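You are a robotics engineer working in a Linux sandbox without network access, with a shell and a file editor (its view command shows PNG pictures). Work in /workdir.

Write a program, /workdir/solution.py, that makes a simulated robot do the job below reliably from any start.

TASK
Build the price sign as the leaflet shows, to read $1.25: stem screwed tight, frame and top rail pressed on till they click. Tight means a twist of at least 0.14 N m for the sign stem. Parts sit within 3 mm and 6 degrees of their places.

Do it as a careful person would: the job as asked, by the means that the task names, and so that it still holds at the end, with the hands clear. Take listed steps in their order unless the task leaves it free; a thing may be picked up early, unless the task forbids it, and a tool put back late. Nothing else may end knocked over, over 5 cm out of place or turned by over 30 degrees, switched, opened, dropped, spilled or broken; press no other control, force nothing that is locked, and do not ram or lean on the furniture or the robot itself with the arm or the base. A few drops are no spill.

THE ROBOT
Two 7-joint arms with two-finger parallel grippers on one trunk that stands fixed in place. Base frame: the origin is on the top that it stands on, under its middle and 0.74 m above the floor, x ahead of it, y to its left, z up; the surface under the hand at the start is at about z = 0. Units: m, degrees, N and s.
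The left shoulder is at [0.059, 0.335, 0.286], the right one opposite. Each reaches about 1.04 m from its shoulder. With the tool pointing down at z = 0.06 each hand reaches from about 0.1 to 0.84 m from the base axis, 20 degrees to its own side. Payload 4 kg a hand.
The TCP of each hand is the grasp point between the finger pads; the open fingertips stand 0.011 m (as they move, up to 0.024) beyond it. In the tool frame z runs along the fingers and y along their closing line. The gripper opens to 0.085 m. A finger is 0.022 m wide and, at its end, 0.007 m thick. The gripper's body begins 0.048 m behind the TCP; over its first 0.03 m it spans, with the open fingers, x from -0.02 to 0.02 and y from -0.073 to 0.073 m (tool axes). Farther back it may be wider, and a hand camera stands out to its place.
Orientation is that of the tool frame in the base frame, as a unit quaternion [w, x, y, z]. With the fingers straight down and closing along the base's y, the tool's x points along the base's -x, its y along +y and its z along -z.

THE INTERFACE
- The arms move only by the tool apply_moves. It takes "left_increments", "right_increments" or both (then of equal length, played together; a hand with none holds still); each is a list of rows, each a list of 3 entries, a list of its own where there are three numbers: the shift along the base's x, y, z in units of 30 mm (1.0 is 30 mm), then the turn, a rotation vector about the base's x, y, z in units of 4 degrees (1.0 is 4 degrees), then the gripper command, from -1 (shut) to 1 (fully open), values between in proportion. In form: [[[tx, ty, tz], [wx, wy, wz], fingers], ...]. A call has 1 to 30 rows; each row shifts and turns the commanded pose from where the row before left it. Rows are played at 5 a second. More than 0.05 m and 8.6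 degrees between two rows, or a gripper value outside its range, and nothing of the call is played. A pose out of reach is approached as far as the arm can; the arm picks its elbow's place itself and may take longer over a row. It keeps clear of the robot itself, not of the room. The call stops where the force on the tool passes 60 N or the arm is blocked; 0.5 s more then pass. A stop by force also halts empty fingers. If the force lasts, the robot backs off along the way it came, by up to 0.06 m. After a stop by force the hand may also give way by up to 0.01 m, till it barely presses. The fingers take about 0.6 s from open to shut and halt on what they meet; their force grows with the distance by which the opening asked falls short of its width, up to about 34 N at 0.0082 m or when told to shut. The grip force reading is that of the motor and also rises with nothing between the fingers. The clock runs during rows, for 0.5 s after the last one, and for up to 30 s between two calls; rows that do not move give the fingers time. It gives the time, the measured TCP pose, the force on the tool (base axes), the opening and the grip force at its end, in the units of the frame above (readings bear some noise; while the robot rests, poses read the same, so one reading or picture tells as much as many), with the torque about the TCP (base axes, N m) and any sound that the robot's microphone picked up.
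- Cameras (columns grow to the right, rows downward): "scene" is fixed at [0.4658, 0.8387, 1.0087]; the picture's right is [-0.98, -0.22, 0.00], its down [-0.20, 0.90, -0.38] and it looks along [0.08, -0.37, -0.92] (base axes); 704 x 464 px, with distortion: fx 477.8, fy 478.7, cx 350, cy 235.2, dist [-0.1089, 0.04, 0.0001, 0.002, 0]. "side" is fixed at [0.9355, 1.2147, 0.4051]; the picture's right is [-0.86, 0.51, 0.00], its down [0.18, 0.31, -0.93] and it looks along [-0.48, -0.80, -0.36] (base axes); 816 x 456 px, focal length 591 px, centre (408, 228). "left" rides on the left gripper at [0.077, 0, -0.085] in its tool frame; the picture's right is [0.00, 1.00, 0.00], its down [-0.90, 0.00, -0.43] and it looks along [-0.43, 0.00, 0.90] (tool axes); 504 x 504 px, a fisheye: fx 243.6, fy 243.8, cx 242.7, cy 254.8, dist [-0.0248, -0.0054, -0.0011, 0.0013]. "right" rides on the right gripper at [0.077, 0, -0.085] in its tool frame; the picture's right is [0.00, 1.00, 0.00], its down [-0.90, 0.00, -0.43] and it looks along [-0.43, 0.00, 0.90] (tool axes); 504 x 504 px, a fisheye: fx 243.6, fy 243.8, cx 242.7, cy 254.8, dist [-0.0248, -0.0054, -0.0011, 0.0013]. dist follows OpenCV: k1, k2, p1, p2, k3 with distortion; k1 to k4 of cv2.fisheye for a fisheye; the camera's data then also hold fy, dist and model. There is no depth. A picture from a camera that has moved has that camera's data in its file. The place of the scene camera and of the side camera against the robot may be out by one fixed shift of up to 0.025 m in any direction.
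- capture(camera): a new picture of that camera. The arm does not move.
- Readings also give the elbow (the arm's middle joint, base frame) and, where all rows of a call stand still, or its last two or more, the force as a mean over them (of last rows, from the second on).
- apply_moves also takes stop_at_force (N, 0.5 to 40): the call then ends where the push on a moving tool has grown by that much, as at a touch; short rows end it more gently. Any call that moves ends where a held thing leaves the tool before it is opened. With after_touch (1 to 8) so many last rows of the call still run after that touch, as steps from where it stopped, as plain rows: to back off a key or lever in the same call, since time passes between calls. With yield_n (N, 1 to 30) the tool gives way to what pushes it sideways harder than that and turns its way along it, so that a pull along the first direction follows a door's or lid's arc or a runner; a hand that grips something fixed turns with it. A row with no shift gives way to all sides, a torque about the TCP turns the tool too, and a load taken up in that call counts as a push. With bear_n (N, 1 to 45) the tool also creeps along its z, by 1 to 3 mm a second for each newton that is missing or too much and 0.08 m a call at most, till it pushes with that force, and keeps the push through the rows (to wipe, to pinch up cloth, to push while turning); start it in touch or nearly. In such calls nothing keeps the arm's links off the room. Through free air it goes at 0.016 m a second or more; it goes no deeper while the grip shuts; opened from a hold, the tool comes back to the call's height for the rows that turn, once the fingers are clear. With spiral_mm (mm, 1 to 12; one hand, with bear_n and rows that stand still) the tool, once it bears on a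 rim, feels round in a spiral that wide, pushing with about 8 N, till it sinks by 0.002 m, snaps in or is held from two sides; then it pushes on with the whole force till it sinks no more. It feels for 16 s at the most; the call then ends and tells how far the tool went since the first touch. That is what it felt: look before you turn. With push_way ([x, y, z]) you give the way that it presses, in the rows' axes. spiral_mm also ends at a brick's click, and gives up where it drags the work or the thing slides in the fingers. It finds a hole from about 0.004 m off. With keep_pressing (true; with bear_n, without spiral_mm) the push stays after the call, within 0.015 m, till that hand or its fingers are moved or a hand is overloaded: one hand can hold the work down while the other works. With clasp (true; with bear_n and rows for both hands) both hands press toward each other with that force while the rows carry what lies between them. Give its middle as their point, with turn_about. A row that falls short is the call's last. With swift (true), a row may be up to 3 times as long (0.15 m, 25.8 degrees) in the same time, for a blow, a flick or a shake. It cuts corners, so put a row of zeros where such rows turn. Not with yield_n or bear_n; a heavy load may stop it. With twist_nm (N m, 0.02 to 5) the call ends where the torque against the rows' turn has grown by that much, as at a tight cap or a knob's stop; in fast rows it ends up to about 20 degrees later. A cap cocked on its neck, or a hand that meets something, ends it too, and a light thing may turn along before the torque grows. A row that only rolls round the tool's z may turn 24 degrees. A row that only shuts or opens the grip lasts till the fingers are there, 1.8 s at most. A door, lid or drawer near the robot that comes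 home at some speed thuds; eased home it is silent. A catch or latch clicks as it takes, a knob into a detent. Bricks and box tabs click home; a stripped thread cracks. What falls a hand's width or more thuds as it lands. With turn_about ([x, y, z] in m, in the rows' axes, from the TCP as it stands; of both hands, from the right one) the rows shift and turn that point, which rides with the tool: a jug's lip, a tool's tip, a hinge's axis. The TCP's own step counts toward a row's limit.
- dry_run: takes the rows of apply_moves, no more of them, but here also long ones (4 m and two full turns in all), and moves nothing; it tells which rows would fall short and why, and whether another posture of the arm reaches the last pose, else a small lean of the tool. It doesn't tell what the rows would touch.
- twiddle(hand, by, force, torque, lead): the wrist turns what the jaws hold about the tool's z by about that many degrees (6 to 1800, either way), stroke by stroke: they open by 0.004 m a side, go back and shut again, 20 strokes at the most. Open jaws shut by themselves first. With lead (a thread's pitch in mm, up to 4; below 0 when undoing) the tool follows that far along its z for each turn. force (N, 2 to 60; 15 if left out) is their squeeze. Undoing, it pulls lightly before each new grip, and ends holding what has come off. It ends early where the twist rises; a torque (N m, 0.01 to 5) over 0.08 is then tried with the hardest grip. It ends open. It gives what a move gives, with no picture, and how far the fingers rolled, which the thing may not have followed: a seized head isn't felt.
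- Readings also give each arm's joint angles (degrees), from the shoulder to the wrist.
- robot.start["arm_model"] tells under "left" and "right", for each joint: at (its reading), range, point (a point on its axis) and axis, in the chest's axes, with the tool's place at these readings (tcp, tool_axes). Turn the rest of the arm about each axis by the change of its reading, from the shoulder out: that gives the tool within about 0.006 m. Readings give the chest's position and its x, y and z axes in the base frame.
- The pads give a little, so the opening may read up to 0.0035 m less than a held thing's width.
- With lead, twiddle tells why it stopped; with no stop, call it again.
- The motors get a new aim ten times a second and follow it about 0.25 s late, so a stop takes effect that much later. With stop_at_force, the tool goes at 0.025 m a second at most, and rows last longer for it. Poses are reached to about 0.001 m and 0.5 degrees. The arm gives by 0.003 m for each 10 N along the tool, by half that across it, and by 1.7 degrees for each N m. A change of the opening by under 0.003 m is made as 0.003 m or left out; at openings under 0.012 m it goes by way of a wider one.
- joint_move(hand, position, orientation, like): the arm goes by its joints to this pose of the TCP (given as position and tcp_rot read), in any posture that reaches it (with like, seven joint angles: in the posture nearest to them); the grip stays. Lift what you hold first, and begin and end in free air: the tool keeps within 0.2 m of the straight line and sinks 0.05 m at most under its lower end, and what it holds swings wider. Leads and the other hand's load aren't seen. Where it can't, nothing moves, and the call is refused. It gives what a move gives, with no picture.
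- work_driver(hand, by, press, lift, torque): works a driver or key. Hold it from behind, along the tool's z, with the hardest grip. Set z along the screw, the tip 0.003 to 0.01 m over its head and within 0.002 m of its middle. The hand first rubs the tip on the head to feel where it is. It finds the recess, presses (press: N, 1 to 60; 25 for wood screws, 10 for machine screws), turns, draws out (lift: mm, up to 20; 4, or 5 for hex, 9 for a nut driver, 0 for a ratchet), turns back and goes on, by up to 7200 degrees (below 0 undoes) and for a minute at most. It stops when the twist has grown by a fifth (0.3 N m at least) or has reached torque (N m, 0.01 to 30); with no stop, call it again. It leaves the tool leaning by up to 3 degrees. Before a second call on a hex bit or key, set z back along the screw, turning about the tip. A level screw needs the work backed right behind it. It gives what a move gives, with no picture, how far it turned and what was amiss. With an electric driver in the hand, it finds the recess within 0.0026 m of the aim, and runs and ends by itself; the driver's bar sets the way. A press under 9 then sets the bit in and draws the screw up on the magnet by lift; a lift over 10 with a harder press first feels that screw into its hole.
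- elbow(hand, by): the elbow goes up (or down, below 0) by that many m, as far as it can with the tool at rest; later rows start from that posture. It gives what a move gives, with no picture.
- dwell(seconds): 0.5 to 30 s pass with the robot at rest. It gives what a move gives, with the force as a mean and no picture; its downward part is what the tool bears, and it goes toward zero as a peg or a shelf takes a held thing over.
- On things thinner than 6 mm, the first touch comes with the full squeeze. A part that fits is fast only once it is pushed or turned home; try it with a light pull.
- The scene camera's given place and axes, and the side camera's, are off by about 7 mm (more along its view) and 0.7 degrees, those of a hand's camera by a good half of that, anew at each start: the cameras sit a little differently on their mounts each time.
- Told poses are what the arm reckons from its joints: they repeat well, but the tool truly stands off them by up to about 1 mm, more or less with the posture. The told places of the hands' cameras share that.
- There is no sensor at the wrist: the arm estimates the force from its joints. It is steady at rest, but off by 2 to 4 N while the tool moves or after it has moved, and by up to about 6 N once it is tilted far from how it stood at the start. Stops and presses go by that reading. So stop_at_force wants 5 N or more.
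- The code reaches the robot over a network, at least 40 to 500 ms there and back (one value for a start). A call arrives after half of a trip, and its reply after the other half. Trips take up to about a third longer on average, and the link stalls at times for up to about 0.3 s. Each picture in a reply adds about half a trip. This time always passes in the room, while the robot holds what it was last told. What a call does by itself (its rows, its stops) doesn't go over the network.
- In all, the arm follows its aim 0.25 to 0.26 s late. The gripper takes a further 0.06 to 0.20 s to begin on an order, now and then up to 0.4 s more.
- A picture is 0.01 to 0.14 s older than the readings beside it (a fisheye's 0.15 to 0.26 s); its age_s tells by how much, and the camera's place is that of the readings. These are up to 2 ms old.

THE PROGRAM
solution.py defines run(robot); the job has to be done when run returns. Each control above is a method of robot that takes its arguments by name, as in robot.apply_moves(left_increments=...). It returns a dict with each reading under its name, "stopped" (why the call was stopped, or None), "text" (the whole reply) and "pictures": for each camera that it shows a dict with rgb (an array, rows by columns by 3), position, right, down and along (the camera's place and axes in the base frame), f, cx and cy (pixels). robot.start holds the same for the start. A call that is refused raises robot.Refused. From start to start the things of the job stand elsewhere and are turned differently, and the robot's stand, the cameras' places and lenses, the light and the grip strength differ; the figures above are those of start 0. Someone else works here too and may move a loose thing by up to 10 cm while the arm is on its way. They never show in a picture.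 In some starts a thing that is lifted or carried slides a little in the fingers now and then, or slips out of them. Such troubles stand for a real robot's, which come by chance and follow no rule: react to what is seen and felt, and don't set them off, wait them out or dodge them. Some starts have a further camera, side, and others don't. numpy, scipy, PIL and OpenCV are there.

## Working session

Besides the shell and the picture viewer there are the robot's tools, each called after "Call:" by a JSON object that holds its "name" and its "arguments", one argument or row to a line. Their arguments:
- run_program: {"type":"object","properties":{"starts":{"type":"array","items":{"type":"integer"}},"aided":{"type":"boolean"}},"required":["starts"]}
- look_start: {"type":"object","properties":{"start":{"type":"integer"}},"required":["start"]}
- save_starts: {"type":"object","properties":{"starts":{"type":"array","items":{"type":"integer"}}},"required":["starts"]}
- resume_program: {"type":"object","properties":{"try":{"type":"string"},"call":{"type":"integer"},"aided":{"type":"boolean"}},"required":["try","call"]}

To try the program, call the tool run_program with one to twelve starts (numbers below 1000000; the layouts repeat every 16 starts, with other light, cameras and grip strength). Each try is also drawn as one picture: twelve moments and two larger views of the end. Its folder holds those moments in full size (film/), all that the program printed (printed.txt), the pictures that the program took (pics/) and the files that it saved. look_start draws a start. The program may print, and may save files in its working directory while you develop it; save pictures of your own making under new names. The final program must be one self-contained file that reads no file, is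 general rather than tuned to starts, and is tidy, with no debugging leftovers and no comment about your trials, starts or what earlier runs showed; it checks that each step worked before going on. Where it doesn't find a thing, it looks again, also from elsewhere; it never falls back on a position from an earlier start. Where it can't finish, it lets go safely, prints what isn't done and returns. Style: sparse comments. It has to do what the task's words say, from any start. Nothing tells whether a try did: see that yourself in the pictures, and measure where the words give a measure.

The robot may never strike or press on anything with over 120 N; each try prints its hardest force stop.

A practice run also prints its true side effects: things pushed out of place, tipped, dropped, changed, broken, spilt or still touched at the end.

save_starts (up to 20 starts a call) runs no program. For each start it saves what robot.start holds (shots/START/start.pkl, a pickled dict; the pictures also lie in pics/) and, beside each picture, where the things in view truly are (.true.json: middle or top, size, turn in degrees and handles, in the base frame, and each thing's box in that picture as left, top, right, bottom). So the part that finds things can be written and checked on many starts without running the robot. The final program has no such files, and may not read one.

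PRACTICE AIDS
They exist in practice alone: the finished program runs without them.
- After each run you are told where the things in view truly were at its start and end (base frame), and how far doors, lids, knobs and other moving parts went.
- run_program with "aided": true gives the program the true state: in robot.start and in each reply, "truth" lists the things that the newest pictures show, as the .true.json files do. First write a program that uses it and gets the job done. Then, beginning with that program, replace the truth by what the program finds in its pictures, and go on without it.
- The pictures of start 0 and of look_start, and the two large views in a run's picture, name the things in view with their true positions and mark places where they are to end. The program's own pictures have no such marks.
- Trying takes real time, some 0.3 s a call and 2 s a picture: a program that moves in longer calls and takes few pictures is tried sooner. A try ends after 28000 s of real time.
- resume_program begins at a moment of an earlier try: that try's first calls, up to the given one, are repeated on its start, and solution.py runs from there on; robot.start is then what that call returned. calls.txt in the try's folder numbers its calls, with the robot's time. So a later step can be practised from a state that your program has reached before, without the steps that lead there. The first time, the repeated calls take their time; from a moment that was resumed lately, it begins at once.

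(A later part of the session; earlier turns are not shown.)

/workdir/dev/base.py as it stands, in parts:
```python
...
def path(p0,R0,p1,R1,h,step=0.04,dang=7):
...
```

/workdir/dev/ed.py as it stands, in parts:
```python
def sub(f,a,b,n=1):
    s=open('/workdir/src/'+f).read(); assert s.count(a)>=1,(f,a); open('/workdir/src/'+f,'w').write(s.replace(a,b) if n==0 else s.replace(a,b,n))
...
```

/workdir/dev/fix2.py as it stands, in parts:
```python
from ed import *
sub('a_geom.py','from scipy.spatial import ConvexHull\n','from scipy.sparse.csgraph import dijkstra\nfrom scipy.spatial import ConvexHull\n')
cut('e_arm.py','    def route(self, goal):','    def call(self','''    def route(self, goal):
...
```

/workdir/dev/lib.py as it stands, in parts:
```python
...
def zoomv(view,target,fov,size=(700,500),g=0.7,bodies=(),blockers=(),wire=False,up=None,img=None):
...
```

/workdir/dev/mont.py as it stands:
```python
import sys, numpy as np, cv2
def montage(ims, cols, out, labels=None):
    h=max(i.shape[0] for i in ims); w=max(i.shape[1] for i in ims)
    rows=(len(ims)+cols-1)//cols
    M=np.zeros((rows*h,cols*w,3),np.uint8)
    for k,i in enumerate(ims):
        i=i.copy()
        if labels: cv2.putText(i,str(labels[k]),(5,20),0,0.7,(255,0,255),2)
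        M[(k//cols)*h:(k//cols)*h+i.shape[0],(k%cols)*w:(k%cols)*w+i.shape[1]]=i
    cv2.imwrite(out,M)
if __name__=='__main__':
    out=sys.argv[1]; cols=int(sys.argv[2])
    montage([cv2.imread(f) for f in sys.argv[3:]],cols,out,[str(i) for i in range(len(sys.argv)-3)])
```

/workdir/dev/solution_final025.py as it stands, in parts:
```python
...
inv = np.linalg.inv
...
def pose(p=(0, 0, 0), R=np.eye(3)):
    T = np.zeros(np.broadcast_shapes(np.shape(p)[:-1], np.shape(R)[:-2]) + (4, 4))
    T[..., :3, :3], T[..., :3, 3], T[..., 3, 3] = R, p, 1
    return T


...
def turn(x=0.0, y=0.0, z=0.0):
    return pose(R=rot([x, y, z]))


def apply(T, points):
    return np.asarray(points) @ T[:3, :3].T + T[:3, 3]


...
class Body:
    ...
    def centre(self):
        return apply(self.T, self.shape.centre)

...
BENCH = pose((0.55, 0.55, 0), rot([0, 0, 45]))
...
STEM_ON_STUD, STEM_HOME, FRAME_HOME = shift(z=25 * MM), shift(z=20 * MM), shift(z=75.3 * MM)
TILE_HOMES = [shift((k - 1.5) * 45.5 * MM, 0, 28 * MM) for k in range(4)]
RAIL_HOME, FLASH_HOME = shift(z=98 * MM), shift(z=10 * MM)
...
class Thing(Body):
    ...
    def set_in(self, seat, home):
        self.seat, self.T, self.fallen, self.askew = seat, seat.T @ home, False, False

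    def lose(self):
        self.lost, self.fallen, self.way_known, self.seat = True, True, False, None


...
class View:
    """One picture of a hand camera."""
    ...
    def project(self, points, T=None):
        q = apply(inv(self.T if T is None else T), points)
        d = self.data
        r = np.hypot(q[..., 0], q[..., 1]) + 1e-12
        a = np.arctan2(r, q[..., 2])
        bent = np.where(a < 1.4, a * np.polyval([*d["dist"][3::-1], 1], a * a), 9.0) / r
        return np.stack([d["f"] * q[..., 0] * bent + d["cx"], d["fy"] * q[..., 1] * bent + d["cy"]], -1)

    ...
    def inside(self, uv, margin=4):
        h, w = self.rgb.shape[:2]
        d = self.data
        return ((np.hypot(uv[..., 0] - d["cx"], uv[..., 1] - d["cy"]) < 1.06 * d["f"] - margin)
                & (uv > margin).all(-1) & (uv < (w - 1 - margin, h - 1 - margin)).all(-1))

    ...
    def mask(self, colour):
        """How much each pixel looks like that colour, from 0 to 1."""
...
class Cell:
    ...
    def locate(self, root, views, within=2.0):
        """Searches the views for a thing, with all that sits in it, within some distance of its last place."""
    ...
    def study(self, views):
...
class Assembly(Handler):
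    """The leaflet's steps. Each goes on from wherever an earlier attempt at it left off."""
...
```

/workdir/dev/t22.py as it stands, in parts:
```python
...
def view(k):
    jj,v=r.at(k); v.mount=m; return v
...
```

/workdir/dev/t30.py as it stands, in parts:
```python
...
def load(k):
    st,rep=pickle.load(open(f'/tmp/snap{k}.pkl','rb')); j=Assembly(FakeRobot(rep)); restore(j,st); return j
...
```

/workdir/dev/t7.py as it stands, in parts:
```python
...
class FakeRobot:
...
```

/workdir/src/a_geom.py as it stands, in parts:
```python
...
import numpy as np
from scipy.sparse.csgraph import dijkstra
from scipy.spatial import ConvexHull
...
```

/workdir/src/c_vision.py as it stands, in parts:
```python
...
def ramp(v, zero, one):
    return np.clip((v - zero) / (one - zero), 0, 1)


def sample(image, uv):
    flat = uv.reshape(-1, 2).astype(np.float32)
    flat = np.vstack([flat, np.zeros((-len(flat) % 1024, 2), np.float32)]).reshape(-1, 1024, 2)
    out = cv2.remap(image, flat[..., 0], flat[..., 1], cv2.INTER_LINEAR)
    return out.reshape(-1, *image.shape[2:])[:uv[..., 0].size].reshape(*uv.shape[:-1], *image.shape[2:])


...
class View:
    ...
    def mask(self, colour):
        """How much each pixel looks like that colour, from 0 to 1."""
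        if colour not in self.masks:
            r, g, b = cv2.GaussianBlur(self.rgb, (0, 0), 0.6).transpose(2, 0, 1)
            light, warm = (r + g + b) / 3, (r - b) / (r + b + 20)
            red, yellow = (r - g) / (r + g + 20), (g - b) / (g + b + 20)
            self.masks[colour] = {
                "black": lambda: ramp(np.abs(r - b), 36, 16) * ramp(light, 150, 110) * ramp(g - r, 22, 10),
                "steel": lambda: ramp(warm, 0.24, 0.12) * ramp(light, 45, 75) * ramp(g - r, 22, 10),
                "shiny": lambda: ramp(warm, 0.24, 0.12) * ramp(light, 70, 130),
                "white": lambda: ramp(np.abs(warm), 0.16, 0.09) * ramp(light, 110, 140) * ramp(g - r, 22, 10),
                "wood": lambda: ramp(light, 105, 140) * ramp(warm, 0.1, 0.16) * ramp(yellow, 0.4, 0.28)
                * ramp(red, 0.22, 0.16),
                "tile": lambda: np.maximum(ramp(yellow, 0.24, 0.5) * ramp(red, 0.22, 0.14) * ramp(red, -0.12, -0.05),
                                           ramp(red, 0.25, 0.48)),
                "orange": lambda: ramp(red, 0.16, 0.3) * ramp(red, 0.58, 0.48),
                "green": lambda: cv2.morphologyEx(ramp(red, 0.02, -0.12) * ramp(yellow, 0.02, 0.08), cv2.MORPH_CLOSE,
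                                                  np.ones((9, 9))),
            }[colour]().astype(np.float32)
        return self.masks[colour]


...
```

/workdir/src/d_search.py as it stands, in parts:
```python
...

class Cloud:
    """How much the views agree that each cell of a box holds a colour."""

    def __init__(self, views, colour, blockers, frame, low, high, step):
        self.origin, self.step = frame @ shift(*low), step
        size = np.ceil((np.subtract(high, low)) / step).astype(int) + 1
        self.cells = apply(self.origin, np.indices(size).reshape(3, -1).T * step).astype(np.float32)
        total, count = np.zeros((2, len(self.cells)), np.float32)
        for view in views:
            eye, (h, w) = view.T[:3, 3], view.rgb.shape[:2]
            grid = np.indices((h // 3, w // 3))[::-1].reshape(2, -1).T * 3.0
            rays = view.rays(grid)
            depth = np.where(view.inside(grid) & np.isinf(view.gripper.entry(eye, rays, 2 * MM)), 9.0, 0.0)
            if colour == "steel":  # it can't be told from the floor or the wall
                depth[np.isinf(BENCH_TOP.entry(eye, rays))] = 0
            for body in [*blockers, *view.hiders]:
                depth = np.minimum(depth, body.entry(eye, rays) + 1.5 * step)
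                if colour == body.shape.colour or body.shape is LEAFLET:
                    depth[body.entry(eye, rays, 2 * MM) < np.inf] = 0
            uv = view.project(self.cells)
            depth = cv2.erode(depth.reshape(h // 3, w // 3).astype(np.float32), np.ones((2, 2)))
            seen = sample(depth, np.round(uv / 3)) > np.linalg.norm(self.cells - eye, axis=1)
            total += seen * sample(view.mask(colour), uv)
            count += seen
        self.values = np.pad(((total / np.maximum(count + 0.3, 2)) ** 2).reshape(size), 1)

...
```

View /workdir/runs/026_start113/film.png

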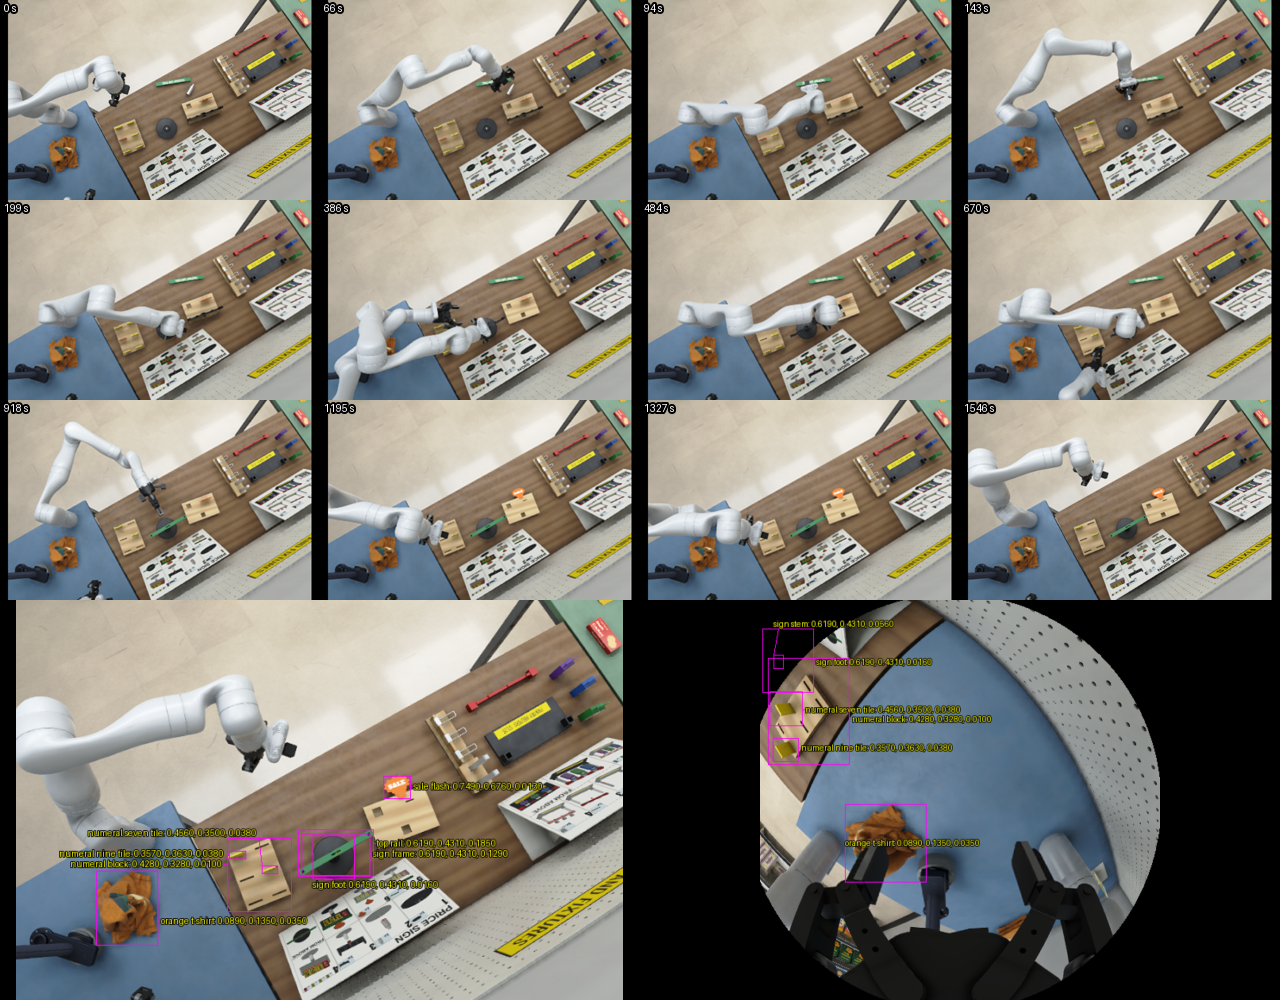

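```bash
cd /workdir/dev; cat t7.py | head -60; cat lib.py | head -30; cat ../runs/026_start113/pics/460_left.json
```

```text
from lib import *
RUNS={int(d.split('start')[-1]):os.path.basename(d) for d in glob.glob('/workdir/runs/01[34]_start*')}
class FakeRobot:
    def __init__(s,start): s.start=start
NAMES={'foot':'sign foot','frame':'sign frame','flash':'sale flash','rail':'top rail','stem':'sign stem'}
def err(t,TT):
    n=NAMES.get(t.name,t.name)
    if t.shape is TILE: n=min((k for k in TT if 'tile' in k),key=lambda k:np.linalg.norm(t.centre-TT[k]['centre']))
    if n not in TT: return '?'
    d=(t.centre-TT[n]['centre'])*1000
    return '%s(%.1f %.1f %.0f y%.1f)'%('LOST' if t.lost else '',*d,wrap(heading(t.T[:3,2 if t.shape is STEM else 0])-TT[n]['yaw']))
def loadcell(s):
    log=loadlog(RUNS[s]); c=Cell(FakeRobot(log[0][2])); V=logviews(log,mount=c.left.mount)
    Ts,c.left.mount.T=pickle.load(open(f'/workdir/dev/st{s}.pkl','rb'))
    for t,T in zip(c.things,Ts): t.T=T; t.lost=False
    TT=truth_of(s)
    for v in V: TT={**v.truth,**TT}
    return c,V,TT
def truerail(TT):
    t=TT['top rail']; return pose(t['centre'],rot([0,0,t['yaw']])@rot([t['tilt'],0,0]))@shift(z=-.011)
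import sys, glob, pickle, json, os, time
sys.path.insert(0,'/workdir/dev')
for _f in sorted(glob.glob('/workdir/src/*.py')): exec(compile(open(_f).read(),_f,'exec'))
from mont import montage
def note(what,thing,*v): print('  ',what,thing.name,*['%.2f'%x if isinstance(x,float) else x for x in v])
np.set_printoptions(linewidth=200,precision=2,suppress=True)
def gam(im,g): return (255*(np.clip(im,0,255)/255.)**g).astype(np.uint8)
def zoomv(view,target,fov,size=(700,500),g=0.7,bodies=(),blockers=(),wire=False,up=None,img=None):
    eye=view.T[:3,3]; a=unit(np.array(target)-eye)
    up=view.T[:3,1] if up is None and abs(a[2])>0.97 else (UP if up is None else up)
    r=unit(np.cross(a,up)); d=np.cross(a,r)
    f=size[0]/2/np.tan(np.radians(fov/2)); u,v=np.meshgrid(np.arange(size[0])-size[0]/2,np.arange(size[1])-size[1]/2)
    m=view.project(eye+a+u[...,None]/f*r+v[...,None]/f*d).astype(np.float32)
    im=gam(cv2.remap(view.rgb if img is None else img,m[...,0],m[...,1],cv2.INTER_CUBIC),g)[...,::-1].copy()
    def px(P): q=P-eye; return np.c_[q@r,q@d]/(q@a)[:,None]*f+np.array(size)/2
    for b in bodies:
        if wire:
            s=b.shape; P=apply(b.T,s.points); far=np.linalg.norm(P-eye,axis=1)
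            k=((s.side_a*s.side_b).sum(1)<0.85)&(b.entry(eye,unit(P-eye),-0.15*MM)>far-1.2*MM)
            for p in px(P[k]): cv2.circle(im,(int(p[0]*16),int(p[1]*16)),8,(255,255,0),-1,cv2.LINE_AA,4)
        pts,col,uv,n=outline(b,view,[*bodies,*blockers])
        if len(pts)==0: continue
        off,cl=find_edges(view,col,uv,n,2)
        for p,o,c in zip(px(apply(b.T,pts)),off,cl):
            cv2.circle(im,(int(p[0]*16),int(p[1]*16)),10,(0,255,0) if abs(o)<0.6 and c>.25 else ((255,0,255) if c<=.25 else (0,0,255)),-1,cv2.LINE_AA,4)
    return im
def orthov(view,T,xr,yr,s=5,g=0.6,grid=10):
    xs=np.arange(xr[0],xr[1],1/s); ys=np.arange(yr[1],yr[0],-1/s); u,v=np.meshgrid(xs,ys)
    m=view.project(apply(T,np.stack([u,v,0*u],-1)*MM)).astype(np.float32)
    im=gam(cv2.remap(view.rgb,m[...,0],m[...,1],cv2.INTER_CUBIC),g)[...,::-1].copy()
{"position": [0.2784, 0.4098, 0.4302], "right": [0.6085, 0.7498, 0.2599], "down": [0.5445, -0.6327, 0.5506], "along": [0.5773, -0.1935, -0.7933], "f": 243.6, "cx": 242.7, "cy": 254.8, "fy": 243.8, "dist": [-0.0248, -0.0054, -0.0011, 0.0013], "model": "fisheye", "age_s": 0.199}
```

```bash
cd /workdir/dev; sed -n 30,80p lib.py; cat > t41.py <<'E'
"""offline look at unrecorded runs"""
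from lib import *
import lib
from PIL import Image
from t7 import FakeRobot
START=pickle.load(open(sorted(glob.glob('/workdir/shots/*/start.pkl'))[0],'rb'))
def pic(run,n,cam='left'):
    d=json.load(open(f'/workdir/runs/{run}/pics/{n:03d}_{cam}.json')); d['rgb']=np.array(Image.open(f'/workdir/runs/{run}/pics/{n:03d}_{cam}.png').convert('RGB')); return d
def numbers(run): return sorted(int(os.path.basename(f)[:3]) for f in glob.glob(f'/workdir/runs/{run}/pics/*_left.png'))
def cell(run,yaw=-135):
    f=f'/tmp/cell_{run}.pkl'; j=Assembly(FakeRobot(START))
    if not os.path.exists(f):
        n=lib.note; lib.note=lambda *a:None
        j.study([View(pic(run,k),.085,j.left.mount) for k in numbers(run)[1:6]]); lib.note=n
        pickle.dump(([t.T for t in j.things],j.left.mount.T,j.left.mount.gain),open(f,'wb'))
    Ts,j.left.mount.T,j.left.mount.gain=pickle.load(open(f,'rb')); j.surveys=1
    for t,T in zip(j.things,Ts): t.T,t.lost=T,False
    j.stem.set_in(j.foot,STEM_HOME); j.frame.set_in(j.foot,inv(j.foot.T)@pose(j.foot.T[:3,3])@turn(z=yaw)@FRAME_HOME); j.rail.set_in(j.frame,RAIL_HOME)
    return j
def tiles_in(j,places):
    for p,h in zip(places,TILE_HOMES): min(j.tiles,key=lambda t:np.linalg.norm(t.centre[:2]-p)).set_in(j.frame,h)
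CASES={'026_start113':([(.399,.307),(.498,.294),(.441,.251),(.415,.406)],(.749,.676,.013),460),
       '026_start112':([(.444,.249),(.544,.247),(.492,.198),(.449,.349)],(.745,.639,.044),355)}
def case(run):
    P,c,n=CASES[run]; j=cell(run); tiles_in(j,P); j.flash.lose(); return j,np.array(c),[k for k in numbers(run) if k>=n]
if __name__=='__main__':
    rows=[]
    for run in CASES:
        j,c,N=case(run); V=[View(pic(run,k),.003,j.left.mount) for k in N[:5]]
        rows.append(np.hstack([zoomv(v,c,26,(320,280),g=1) for v in V]))
        rows.append(np.hstack([zoomv(v,c,26,(320,280),g=1,img=np.dstack([v.mask('orange')*255]*3)) for v in V]))
        print(run,N[:5],j.left.mount.gain); j.locate(j.flash,V); print(j.flash.centre*1000,c*1000)
    cv2.imwrite('/tmp/a.png',np.vstack(rows))
E
OMP_NUM_THREADS=1 python t41.py 2>&1 | tail -60
```

```text
    im=gam(cv2.remap(view.rgb,m[...,0],m[...,1],cv2.INTER_CUBIC),g)[...,::-1].copy()
    for x in range(int(np.ceil(xr[0]/grid))*grid,int(xr[1]),grid):
        for y in range(int(np.ceil(yr[0]/grid))*grid,int(yr[1]),grid):
            cv2.circle(im,(int((x-xr[0])*s),int((yr[1]-y)*s)),1,(255,255,0),-1)
        cv2.putText(im,str(x),(int((x-xr[0])*s)-8,im.shape[0]-3),0,0.35,(255,0,255),1)
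    for y in range(int(np.ceil(yr[0]/grid))*grid,int(yr[1]),grid):
        cv2.putText(im,str(y),(0,int((yr[1]-y)*s)+4),0,0.35,(255,0,255),1)
    return im
def truth_of(s):
    T={}
    for f in glob.glob(f'/workdir/shots/{s}/pics/*.true.json'):
        for t in json.load(open(f))['things']: T[t['name']]=t
    return T
def stand(t,z): return pose([*t['centre'][:2],z],rot([0,0,t['yaw']]))
def loadviews(run,cam='left',mount=None):
    m=mount or Mount()
    return [View(s['pic'],s['rd'][cam+'_width'],m) for s in pickle.load(open(f'/workdir/runs/{run}/shots.pkl','rb')) if s['cam']==cam]
def fitdims(build,P,bodyviews,frees,blockers=(),others=(),views=None,iters=5,reaches=(4,3,2,2,2,2,2,2),sig=2.):
    """GN on shape parameters; correspondences follow the perturbed shape by nearest sample"""
    from scipy.spatial import cKDTree
    keys=list(P); P0=dict(P)
    for it in range(iters):
        sh=build(P)
        for b,_ in bodyviews: b.shape=sh
        for b,vs in bodyviews: 
            fr=[f for f in frees if f.owners[0] is b]
            if fr: fit([b],vs,fr,blockers,(reaches[it],))
        shp=[build({**P,k:P[k]+0.05}) for k in keys]
        rows=[];res=[];W=[]
        for b,vs in bodyviews:
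            for v in vs:
                pts,col,uv,n=outline(b,v,blockers)
                if len(pts)<4: continue
                off,cl=find_edges(v,col,uv,n,reaches[it])
                idx=cKDTree(sh.points).query(pts)[1]; J=[]
                for s2 in shp:
                    d,j=cKDTree(s2.points).query(pts,k=4); al=np.abs((s2.along[j]*sh.along[idx][:,None]).sum(2))>0.98
                    j=j[np.arange(len(j)),al.argmax(1)]; D=s2.points[j]-pts; D-=sh.along[idx]*(D*sh.along[idx]).sum(1)[:,None]
                    D[np.linalg.norm(D,axis=1)>0.2e-3]=0
                    J.append(((v.project(apply(b.T,pts+D))-uv)*n).sum(1)/0.05)
                rows.append(np.array(J).T); res.append(off); W.append(cl/(1+(off/(reaches[it]/2))**2)**2)
        J=np.vstack(rows); r=np.concatenate(res); w=np.concatenate(W)
        H=J.T@(J*w[:,None])+np.eye(len(keys))/sig**2
        st=np.linalg.solve(H,J.T@(w*r)-np.array([P[k]-P0[k] for k in keys])/sig**2)
        for k,s in zip(keys,st): P[k]+=s
    print({k:(round(P[k],2),round(float(s),2)) for k,s in zip(keys,np.sqrt(np.diag(np.linalg.inv(H))))},'rms',np.sqrt((w*r*r).sum()/w.sum()))
    for b,_ in bodyviews: b.shape=build(P)
    return P
def loadlog(run):
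    d=glob.glob(f'/workdir/runs/{run}')[0]; log=pickle.load(open(d+'/log.pkl','rb'))
    files={c:sorted(glob.glob(f'{d}/pics/*_{c}.png')) for c in ('left','right','scene','side')}
026_start113 [460, 463, 465, 467, 469] [1.09 1.01 0.98]
   candidate flash False 0.17 0.20
   candidate flash False 0.17 0.33
   candidate flash False 0.17 0.22
   candidate flash False 0.17 0.19
   candidate flash False 0.17 0.26
   candidate flash False 0.17 0.29
   candidate flash False 0.16 0.17
   candidate flash False 0.16 0.39
   candidate flash False 0.16 0.26
   candidate flash False 0.16 0.20
   candidate flash True 0.24 0.15
   candidate flash True 0.24 0.25
   candidate flash True 0.23 0.17
   candidate flash True 0.23 0.21
   candidate flash True 0.23 0.35
   candidate flash True 0.23 0.14
   candidate flash True 0.23 0.25
   candidate flash True 0.23 0.23
   candidate flash True 0.23 0.24
   candidate flash True 0.23 0.23
   located flash 0.59
[791.56 645.05  43.5 ] [749. 676.  13.]
026_start112 [355, 358, 360, 362, 364] [1.07 1.13 1.24]
   candidate flash False 0.12 0.11
   candidate flash False 0.12 0.10
   candidate flash False 0.11 0.12
   candidate flash False 0.11 0.12
   candidate flash False 0.11 0.18
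   candidate flash False 0.11 0.16
   candidate flash False 0.11 0.10
   candidate flash False 0.11 0.18
   candidate flash False 0.11 0.11
   candidate flash False 0.11 0.10
   candidate flash True 0.41 -0.15
   candidate flash True 0.41 0.21
   candidate flash True 0.38 -0.12
   candidate flash True 0.38 0.02
   candidate flash True 0.38 0.03
   candidate flash True 0.38 0.28
   candidate flash True 0.37 0.02
   candidate flash True 0.37 -0.05
   candidate flash True 0.37 -0.08
   candidate flash True 0.37 -0.16
   located flash 0.53
[745.26 638.98  43.5 ] [745. 639.  44.]
```

View /tmp/a.png

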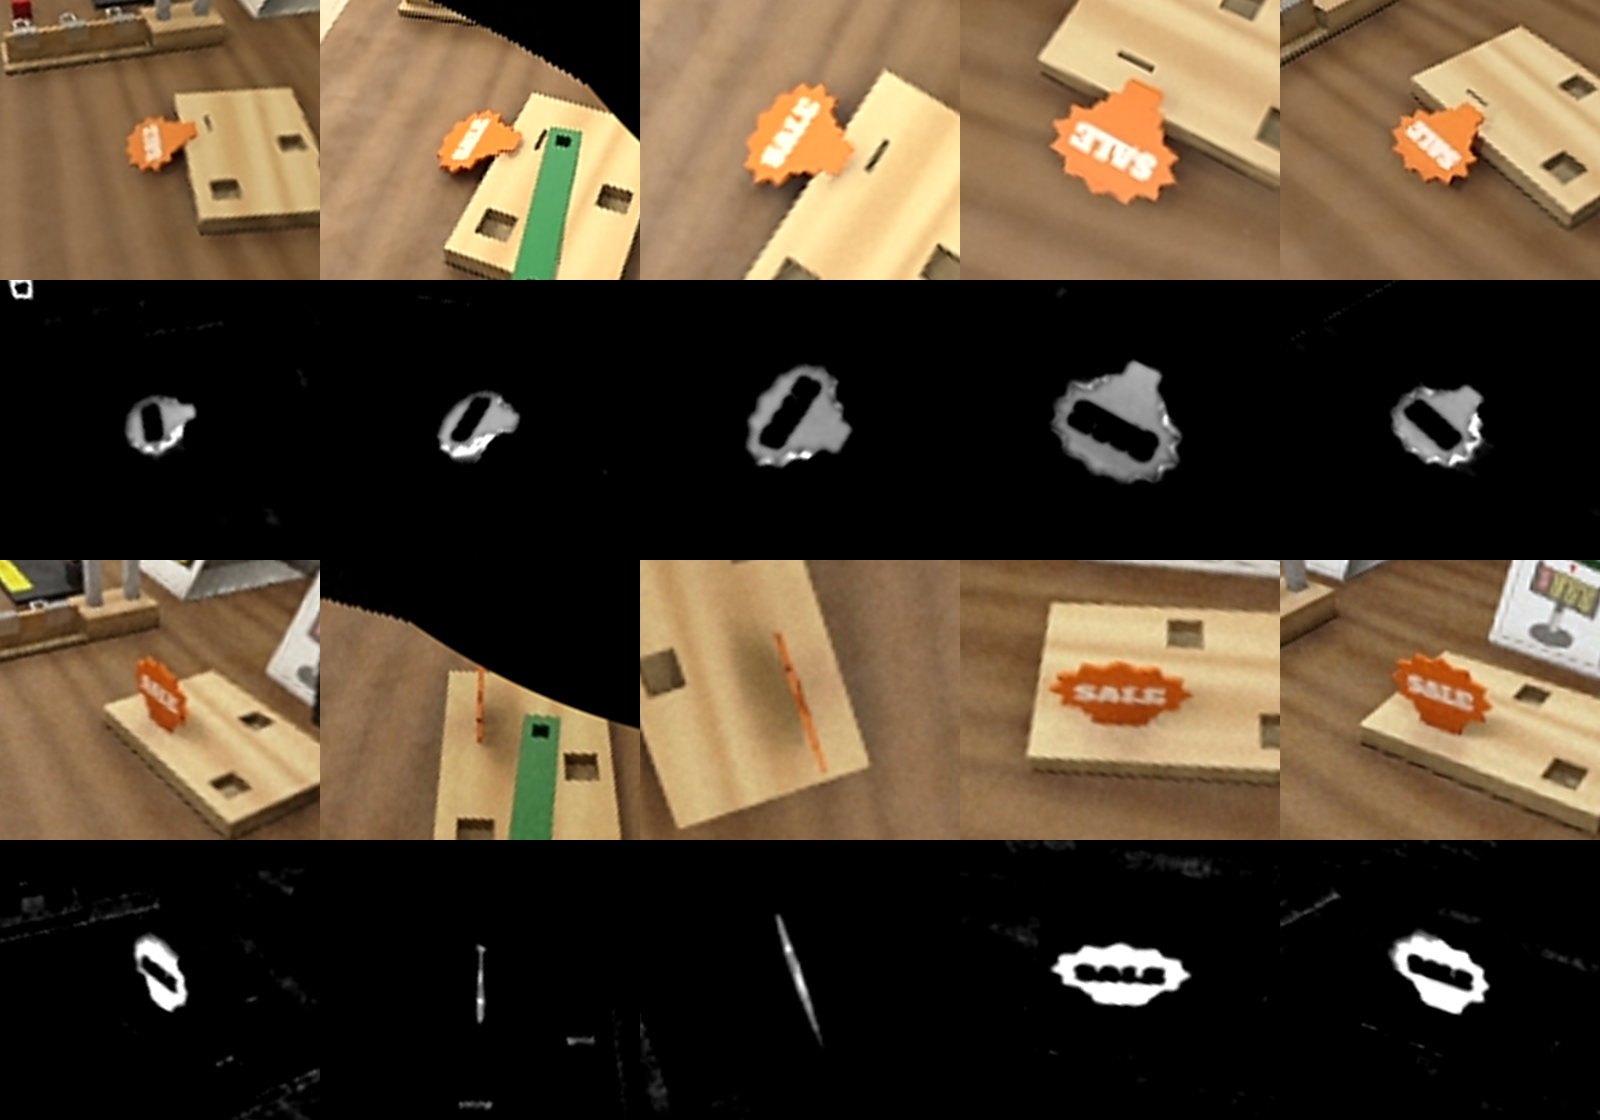

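```bash
cd /workdir/dev; cat ed.py; cat > t42.py <<'E'
from t41 import *
# chroma of flash pixels and of everything else on the bench, in several real pictures
for run in CASES:
    j,c,N=case(run)
    for k in N[:5]:
        v=View(pic(run,k),.003,j.left.mount); r,g,b=cv2.GaussianBlur(v.rgb,(0,0),.6).transpose(2,0,1)
        uv=np.indices(r.shape)[::-1].transpose(1,2,0); near=np.linalg.norm(uv-v.project(c),axis=2)<30
        core=cv2.erode(((v.mask('orange')>.4)&near).astype(np.uint8),np.ones((3,3)))>0
        rays=v.rays(uv.reshape(-1,2)); P=v.T[:3,3]+rays*(-v.T[2,3]/np.minimum(rays[:,2:],-1e-3)); B=apply(inv(BENCH),P).reshape(*r.shape,3)
        bench=(abs(B[...,0])<.38)&(abs(B[...,1])<.13)&~near&v.inside(uv,10)&(v.mask('tile')<.1)
        red=(r-g)/(r+g+20)
        print(run,k,'flash',np.median(v.rgb[core],0) if core.any() else '', np.quantile((r-g)[core],[.1,.5]) if core.any() else '','rest r-g',np.quantile((r-g)[bench],[.5,.99,.999]),'red',np.quantile(red[bench],[.5,.99,.999]))
E
OMP_NUM_THREADS=1 python t42.py; cd ..; grep -l "slipped" runs/*/printed.txt | while read f; do echo $f $(grep slipped $f | sed 's/Trouble: the //;s/ slipped.*//' | tr '\n' ','); done
```

```text
def sub(f,a,b,n=1):
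    s=open('/workdir/src/'+f).read(); assert s.count(a)>=1,(f,a); open('/workdir/src/'+f,'w').write(s.replace(a,b) if n==0 else s.replace(a,b,n))
def cut(f,a,b,new):
    s=open('/workdir/src/'+f).read(); i=s.index(a); k=s.index(b,i+1) if b else len(s); open('/workdir/src/'+f,'w').write(s[:i]+new+s[k:])
026_start113 460 flash [227.5  131.96  58.19] [53.14 94.34] rest r-g [30.   39.66 40.81] red [0.12 0.15 0.16]
026_start113 463 flash [284.95 165.28  70.02] [ 48.48 116.24] rest r-g [34.24 46.36 47.73] red [0.1  0.13 0.14]
026_start113 465 flash [284.72 168.33  80.7 ] [106.4  115.04] rest r-g [25.96 41.44 43.26] red [0.07 0.12 0.14]
026_start113 467 flash [257.09 152.43  79.86] [ 97.68 103.69] rest r-g [30.74 36.37 40.02] red [0.11 0.15 0.16]
026_start113 469 flash [244.75 143.92  65.98] [ 74.86 101.31] rest r-g [31.02 35.5  37.89] red [0.12 0.16 0.17]
026_start112 355 flash [172.13  74.13  15.62] [86.2  94.47] rest r-g [30.5  36.71 39.44] red [0.12 0.17 0.18]
026_start112 358 flash   rest r-g [31.34 40.53 42.58] red [0.12 0.18 0.19]
026_start112 360 flash [157.14  80.06  29.42] [74.42 74.42] rest r-g [29.48 39.25 41.35] red [0.11 0.16 0.19]
026_start112 362 flash [170.18  71.69  12.15] [87.51 97.02] rest r-g [31.02 35.96 38.67] red [0.11 0.16 0.18]
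026_start112 364 flash [172.47  74.58  12.38] [88.45 96.57] rest r-g [31.24 35.76 37.16] red [0.12 0.17 0.18]
runs/018_start1/printed.txt flash,
runs/018_start2/printed.txt tile $,
runs/018_start5/printed.txt tile 1.,
runs/019_start2/printed.txt tile 1.,
runs/020_start2/printed.txt stem,
runs/020_start6/printed.txt frame,frame,tile 1.,rail,rail,
runs/021_start11/printed.txt tile $,
runs/021_start13/printed.txt stem,tile 5,rail,
runs/023_start20/printed.txt rail,
runs/023_start29/printed.txt tile 1.,tile 1.,
runs/024_start35/printed.txt stem,
runs/025_start100/printed.txt stem,
runs/025_start102/printed.txt tile 2,flash,
runs/025_start105/printed.txt stem,stem,tile 1.,
runs/025_start107/printed.txt tile $,tile 1.,
runs/025_start108/printed.txt tile $,rail,
runs/025_start109/printed.txt tile 2,
runs/026_start112/printed.txt flash,
runs/026_start113/printed.txt tile 2,rail,flash,
runs/026_start219/printed.txt stem,
runs/026_start221/printed.txt tile 5,
```

```bash
cd /workdir/dev; cat > e1.py <<'E'
from ed import *
sub('a_geom.py','from scipy.sparse','from scipy.ndimage import binary_fill_holes\nfrom scipy.sparse')
sub('c_vision.py','"orange": lambda: ramp(red, 0.16, 0.3) * ramp(red, 0.58, 0.48),','"orange": lambda: np.maximum(ramp(red, 0.17, 0.3), ramp(r - g, 50, 85)) * ramp(red, 0.58, 0.48),')
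sub('d_search.py','''class Cloud:
''','''def filled(mask):
    """The mask with the print inside its patches filled in."""
    patches = binary_fill_holes(cv2.dilate((mask > 0.4).astype(np.uint8), np.ones((3, 3))))
    return np.maximum(mask, cv2.erode(patches.astype(np.float32), np.ones((7, 7))))


class Cloud:
''')
sub('d_search.py','''            total += seen * sample(view.mask(colour), uv)
''','''            total += seen * sample(filled(view.mask(colour)) if colour in ("tile", "orange") else view.mask(colour), uv)
''')
E
python e1.py; cat > t43.py <<'E'
from t41 import *
for run in CASES:
    j,c,N=case(run); T0=j.flash.T
    for i in range(0,25,5):
        L=[]; lib.note=lambda w,t,*v: L.append((np.linalg.norm(t.centre-c)*1000,*v)) if w=='candidate' else L.append(v)
        j.flash.lose(); j.flash.T=T0
        V=[View(pic(run,k),.003,j.left.mount) for k in N[i:i+5]]; j.locate(j.flash,V)
        C=sorted(L[:-1],key=lambda l:-l[2]-l[3])
        print(run,N[i],'score %.2f'%L[-1][0],'err',(j.flash.centre-c)*1000,'n',j.flash.T[:3,1],'up',j.flash.T[:3,2],' | '.join('%.0fmm %d %.2f %.2f'%l for l in C[:3]), 'far:',['%.0fmm %d %.2f %.2f'%l for l in C if l[0]>60][:1])
E
OMP_NUM_THREADS=1 python t43.py
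```

```text
026_start113 460 score 1.44 err [ 0.31  0.26 -1.55] n [ 0.15 -0.23 -0.96] up [-0.56  0.78 -0.27] 2mm 1 0.69 0.89 | 2mm 1 0.65 0.88 | 8mm 1 0.65 0.57 far: []
026_start113 471 score 1.46 err [ 0.91  0.28 -2.06] n [ 0.14 -0.22 -0.97] up [-0.56  0.79 -0.26] 2mm 1 0.69 0.91 | 2mm 1 0.67 0.91 | 8mm 1 0.68 0.59 far: []
026_start113 485 score 1.45 err [ 0.22  0.32 -1.76] n [ 0.15 -0.23 -0.96] up [-0.56  0.79 -0.27] 1mm 1 0.69 0.90 | 1mm 1 0.68 0.89 | 2mm 1 0.60 0.60 far: []
026_start113 495 score 1.43 err [0.47 0.53 1.44] n [ 0.13 -0.22 -0.97] up [-0.56  0.79 -0.25] 2mm 1 0.68 0.88 | 2mm 1 0.66 0.89 | 2mm 1 0.63 0.89 far: []
026_start113 509 score 1.45 err [-0.12  0.23  2.15] n [ 0.14 -0.22 -0.97] up [-0.56  0.79 -0.26] 2mm 1 0.69 0.91 | 2mm 1 0.64 0.91 | 17mm 1 0.64 0.49 far: []
026_start112 355 score 1.20 err [ 0.16  0.06 -0.44] n [-0.78  0.63 -0.  ] up [-0.01 -0.01  1.  ] 0mm 1 0.47 0.86 | 4mm 1 0.44 0.72 | 2mm 1 0.45 0.69 far: []
026_start112 366 score 1.15 err [ 0.13  0.43 -0.42] n [-0.76  0.65  0.  ] up [-0.   -0.01  1.  ] 1mm 1 0.45 0.84 | 1mm 1 0.44 0.72 | 7mm 1 0.42 0.71 far: []
026_start112 380 score 0.93 err [ 4.53 -1.26  1.89] n [ 0.75 -0.63  0.21] up [-0.19  0.09  0.98] 5mm 1 0.68 0.31 | 10mm 1 0.69 0.27 | 8mm 1 0.68 0.25 far: []
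026_start112 392 score 1.18 err [ 0.32 -0.23 -1.05] n [ 0.78 -0.63 -0.02] up [ 0.01 -0.02  1.  ] 1mm 1 0.42 0.82 | 1mm 1 0.42 0.82 | 1mm 1 0.44 0.74 far: []
026_start112 404 score 0.99 err [ 2.49 -2.03 -1.66] n [ 0.77 -0.63  0.11] up [-0.08  0.08  0.99] 4mm 1 0.71 0.34 | 14mm 1 0.69 0.35 | 5mm 1 0.70 0.33 far: []
```

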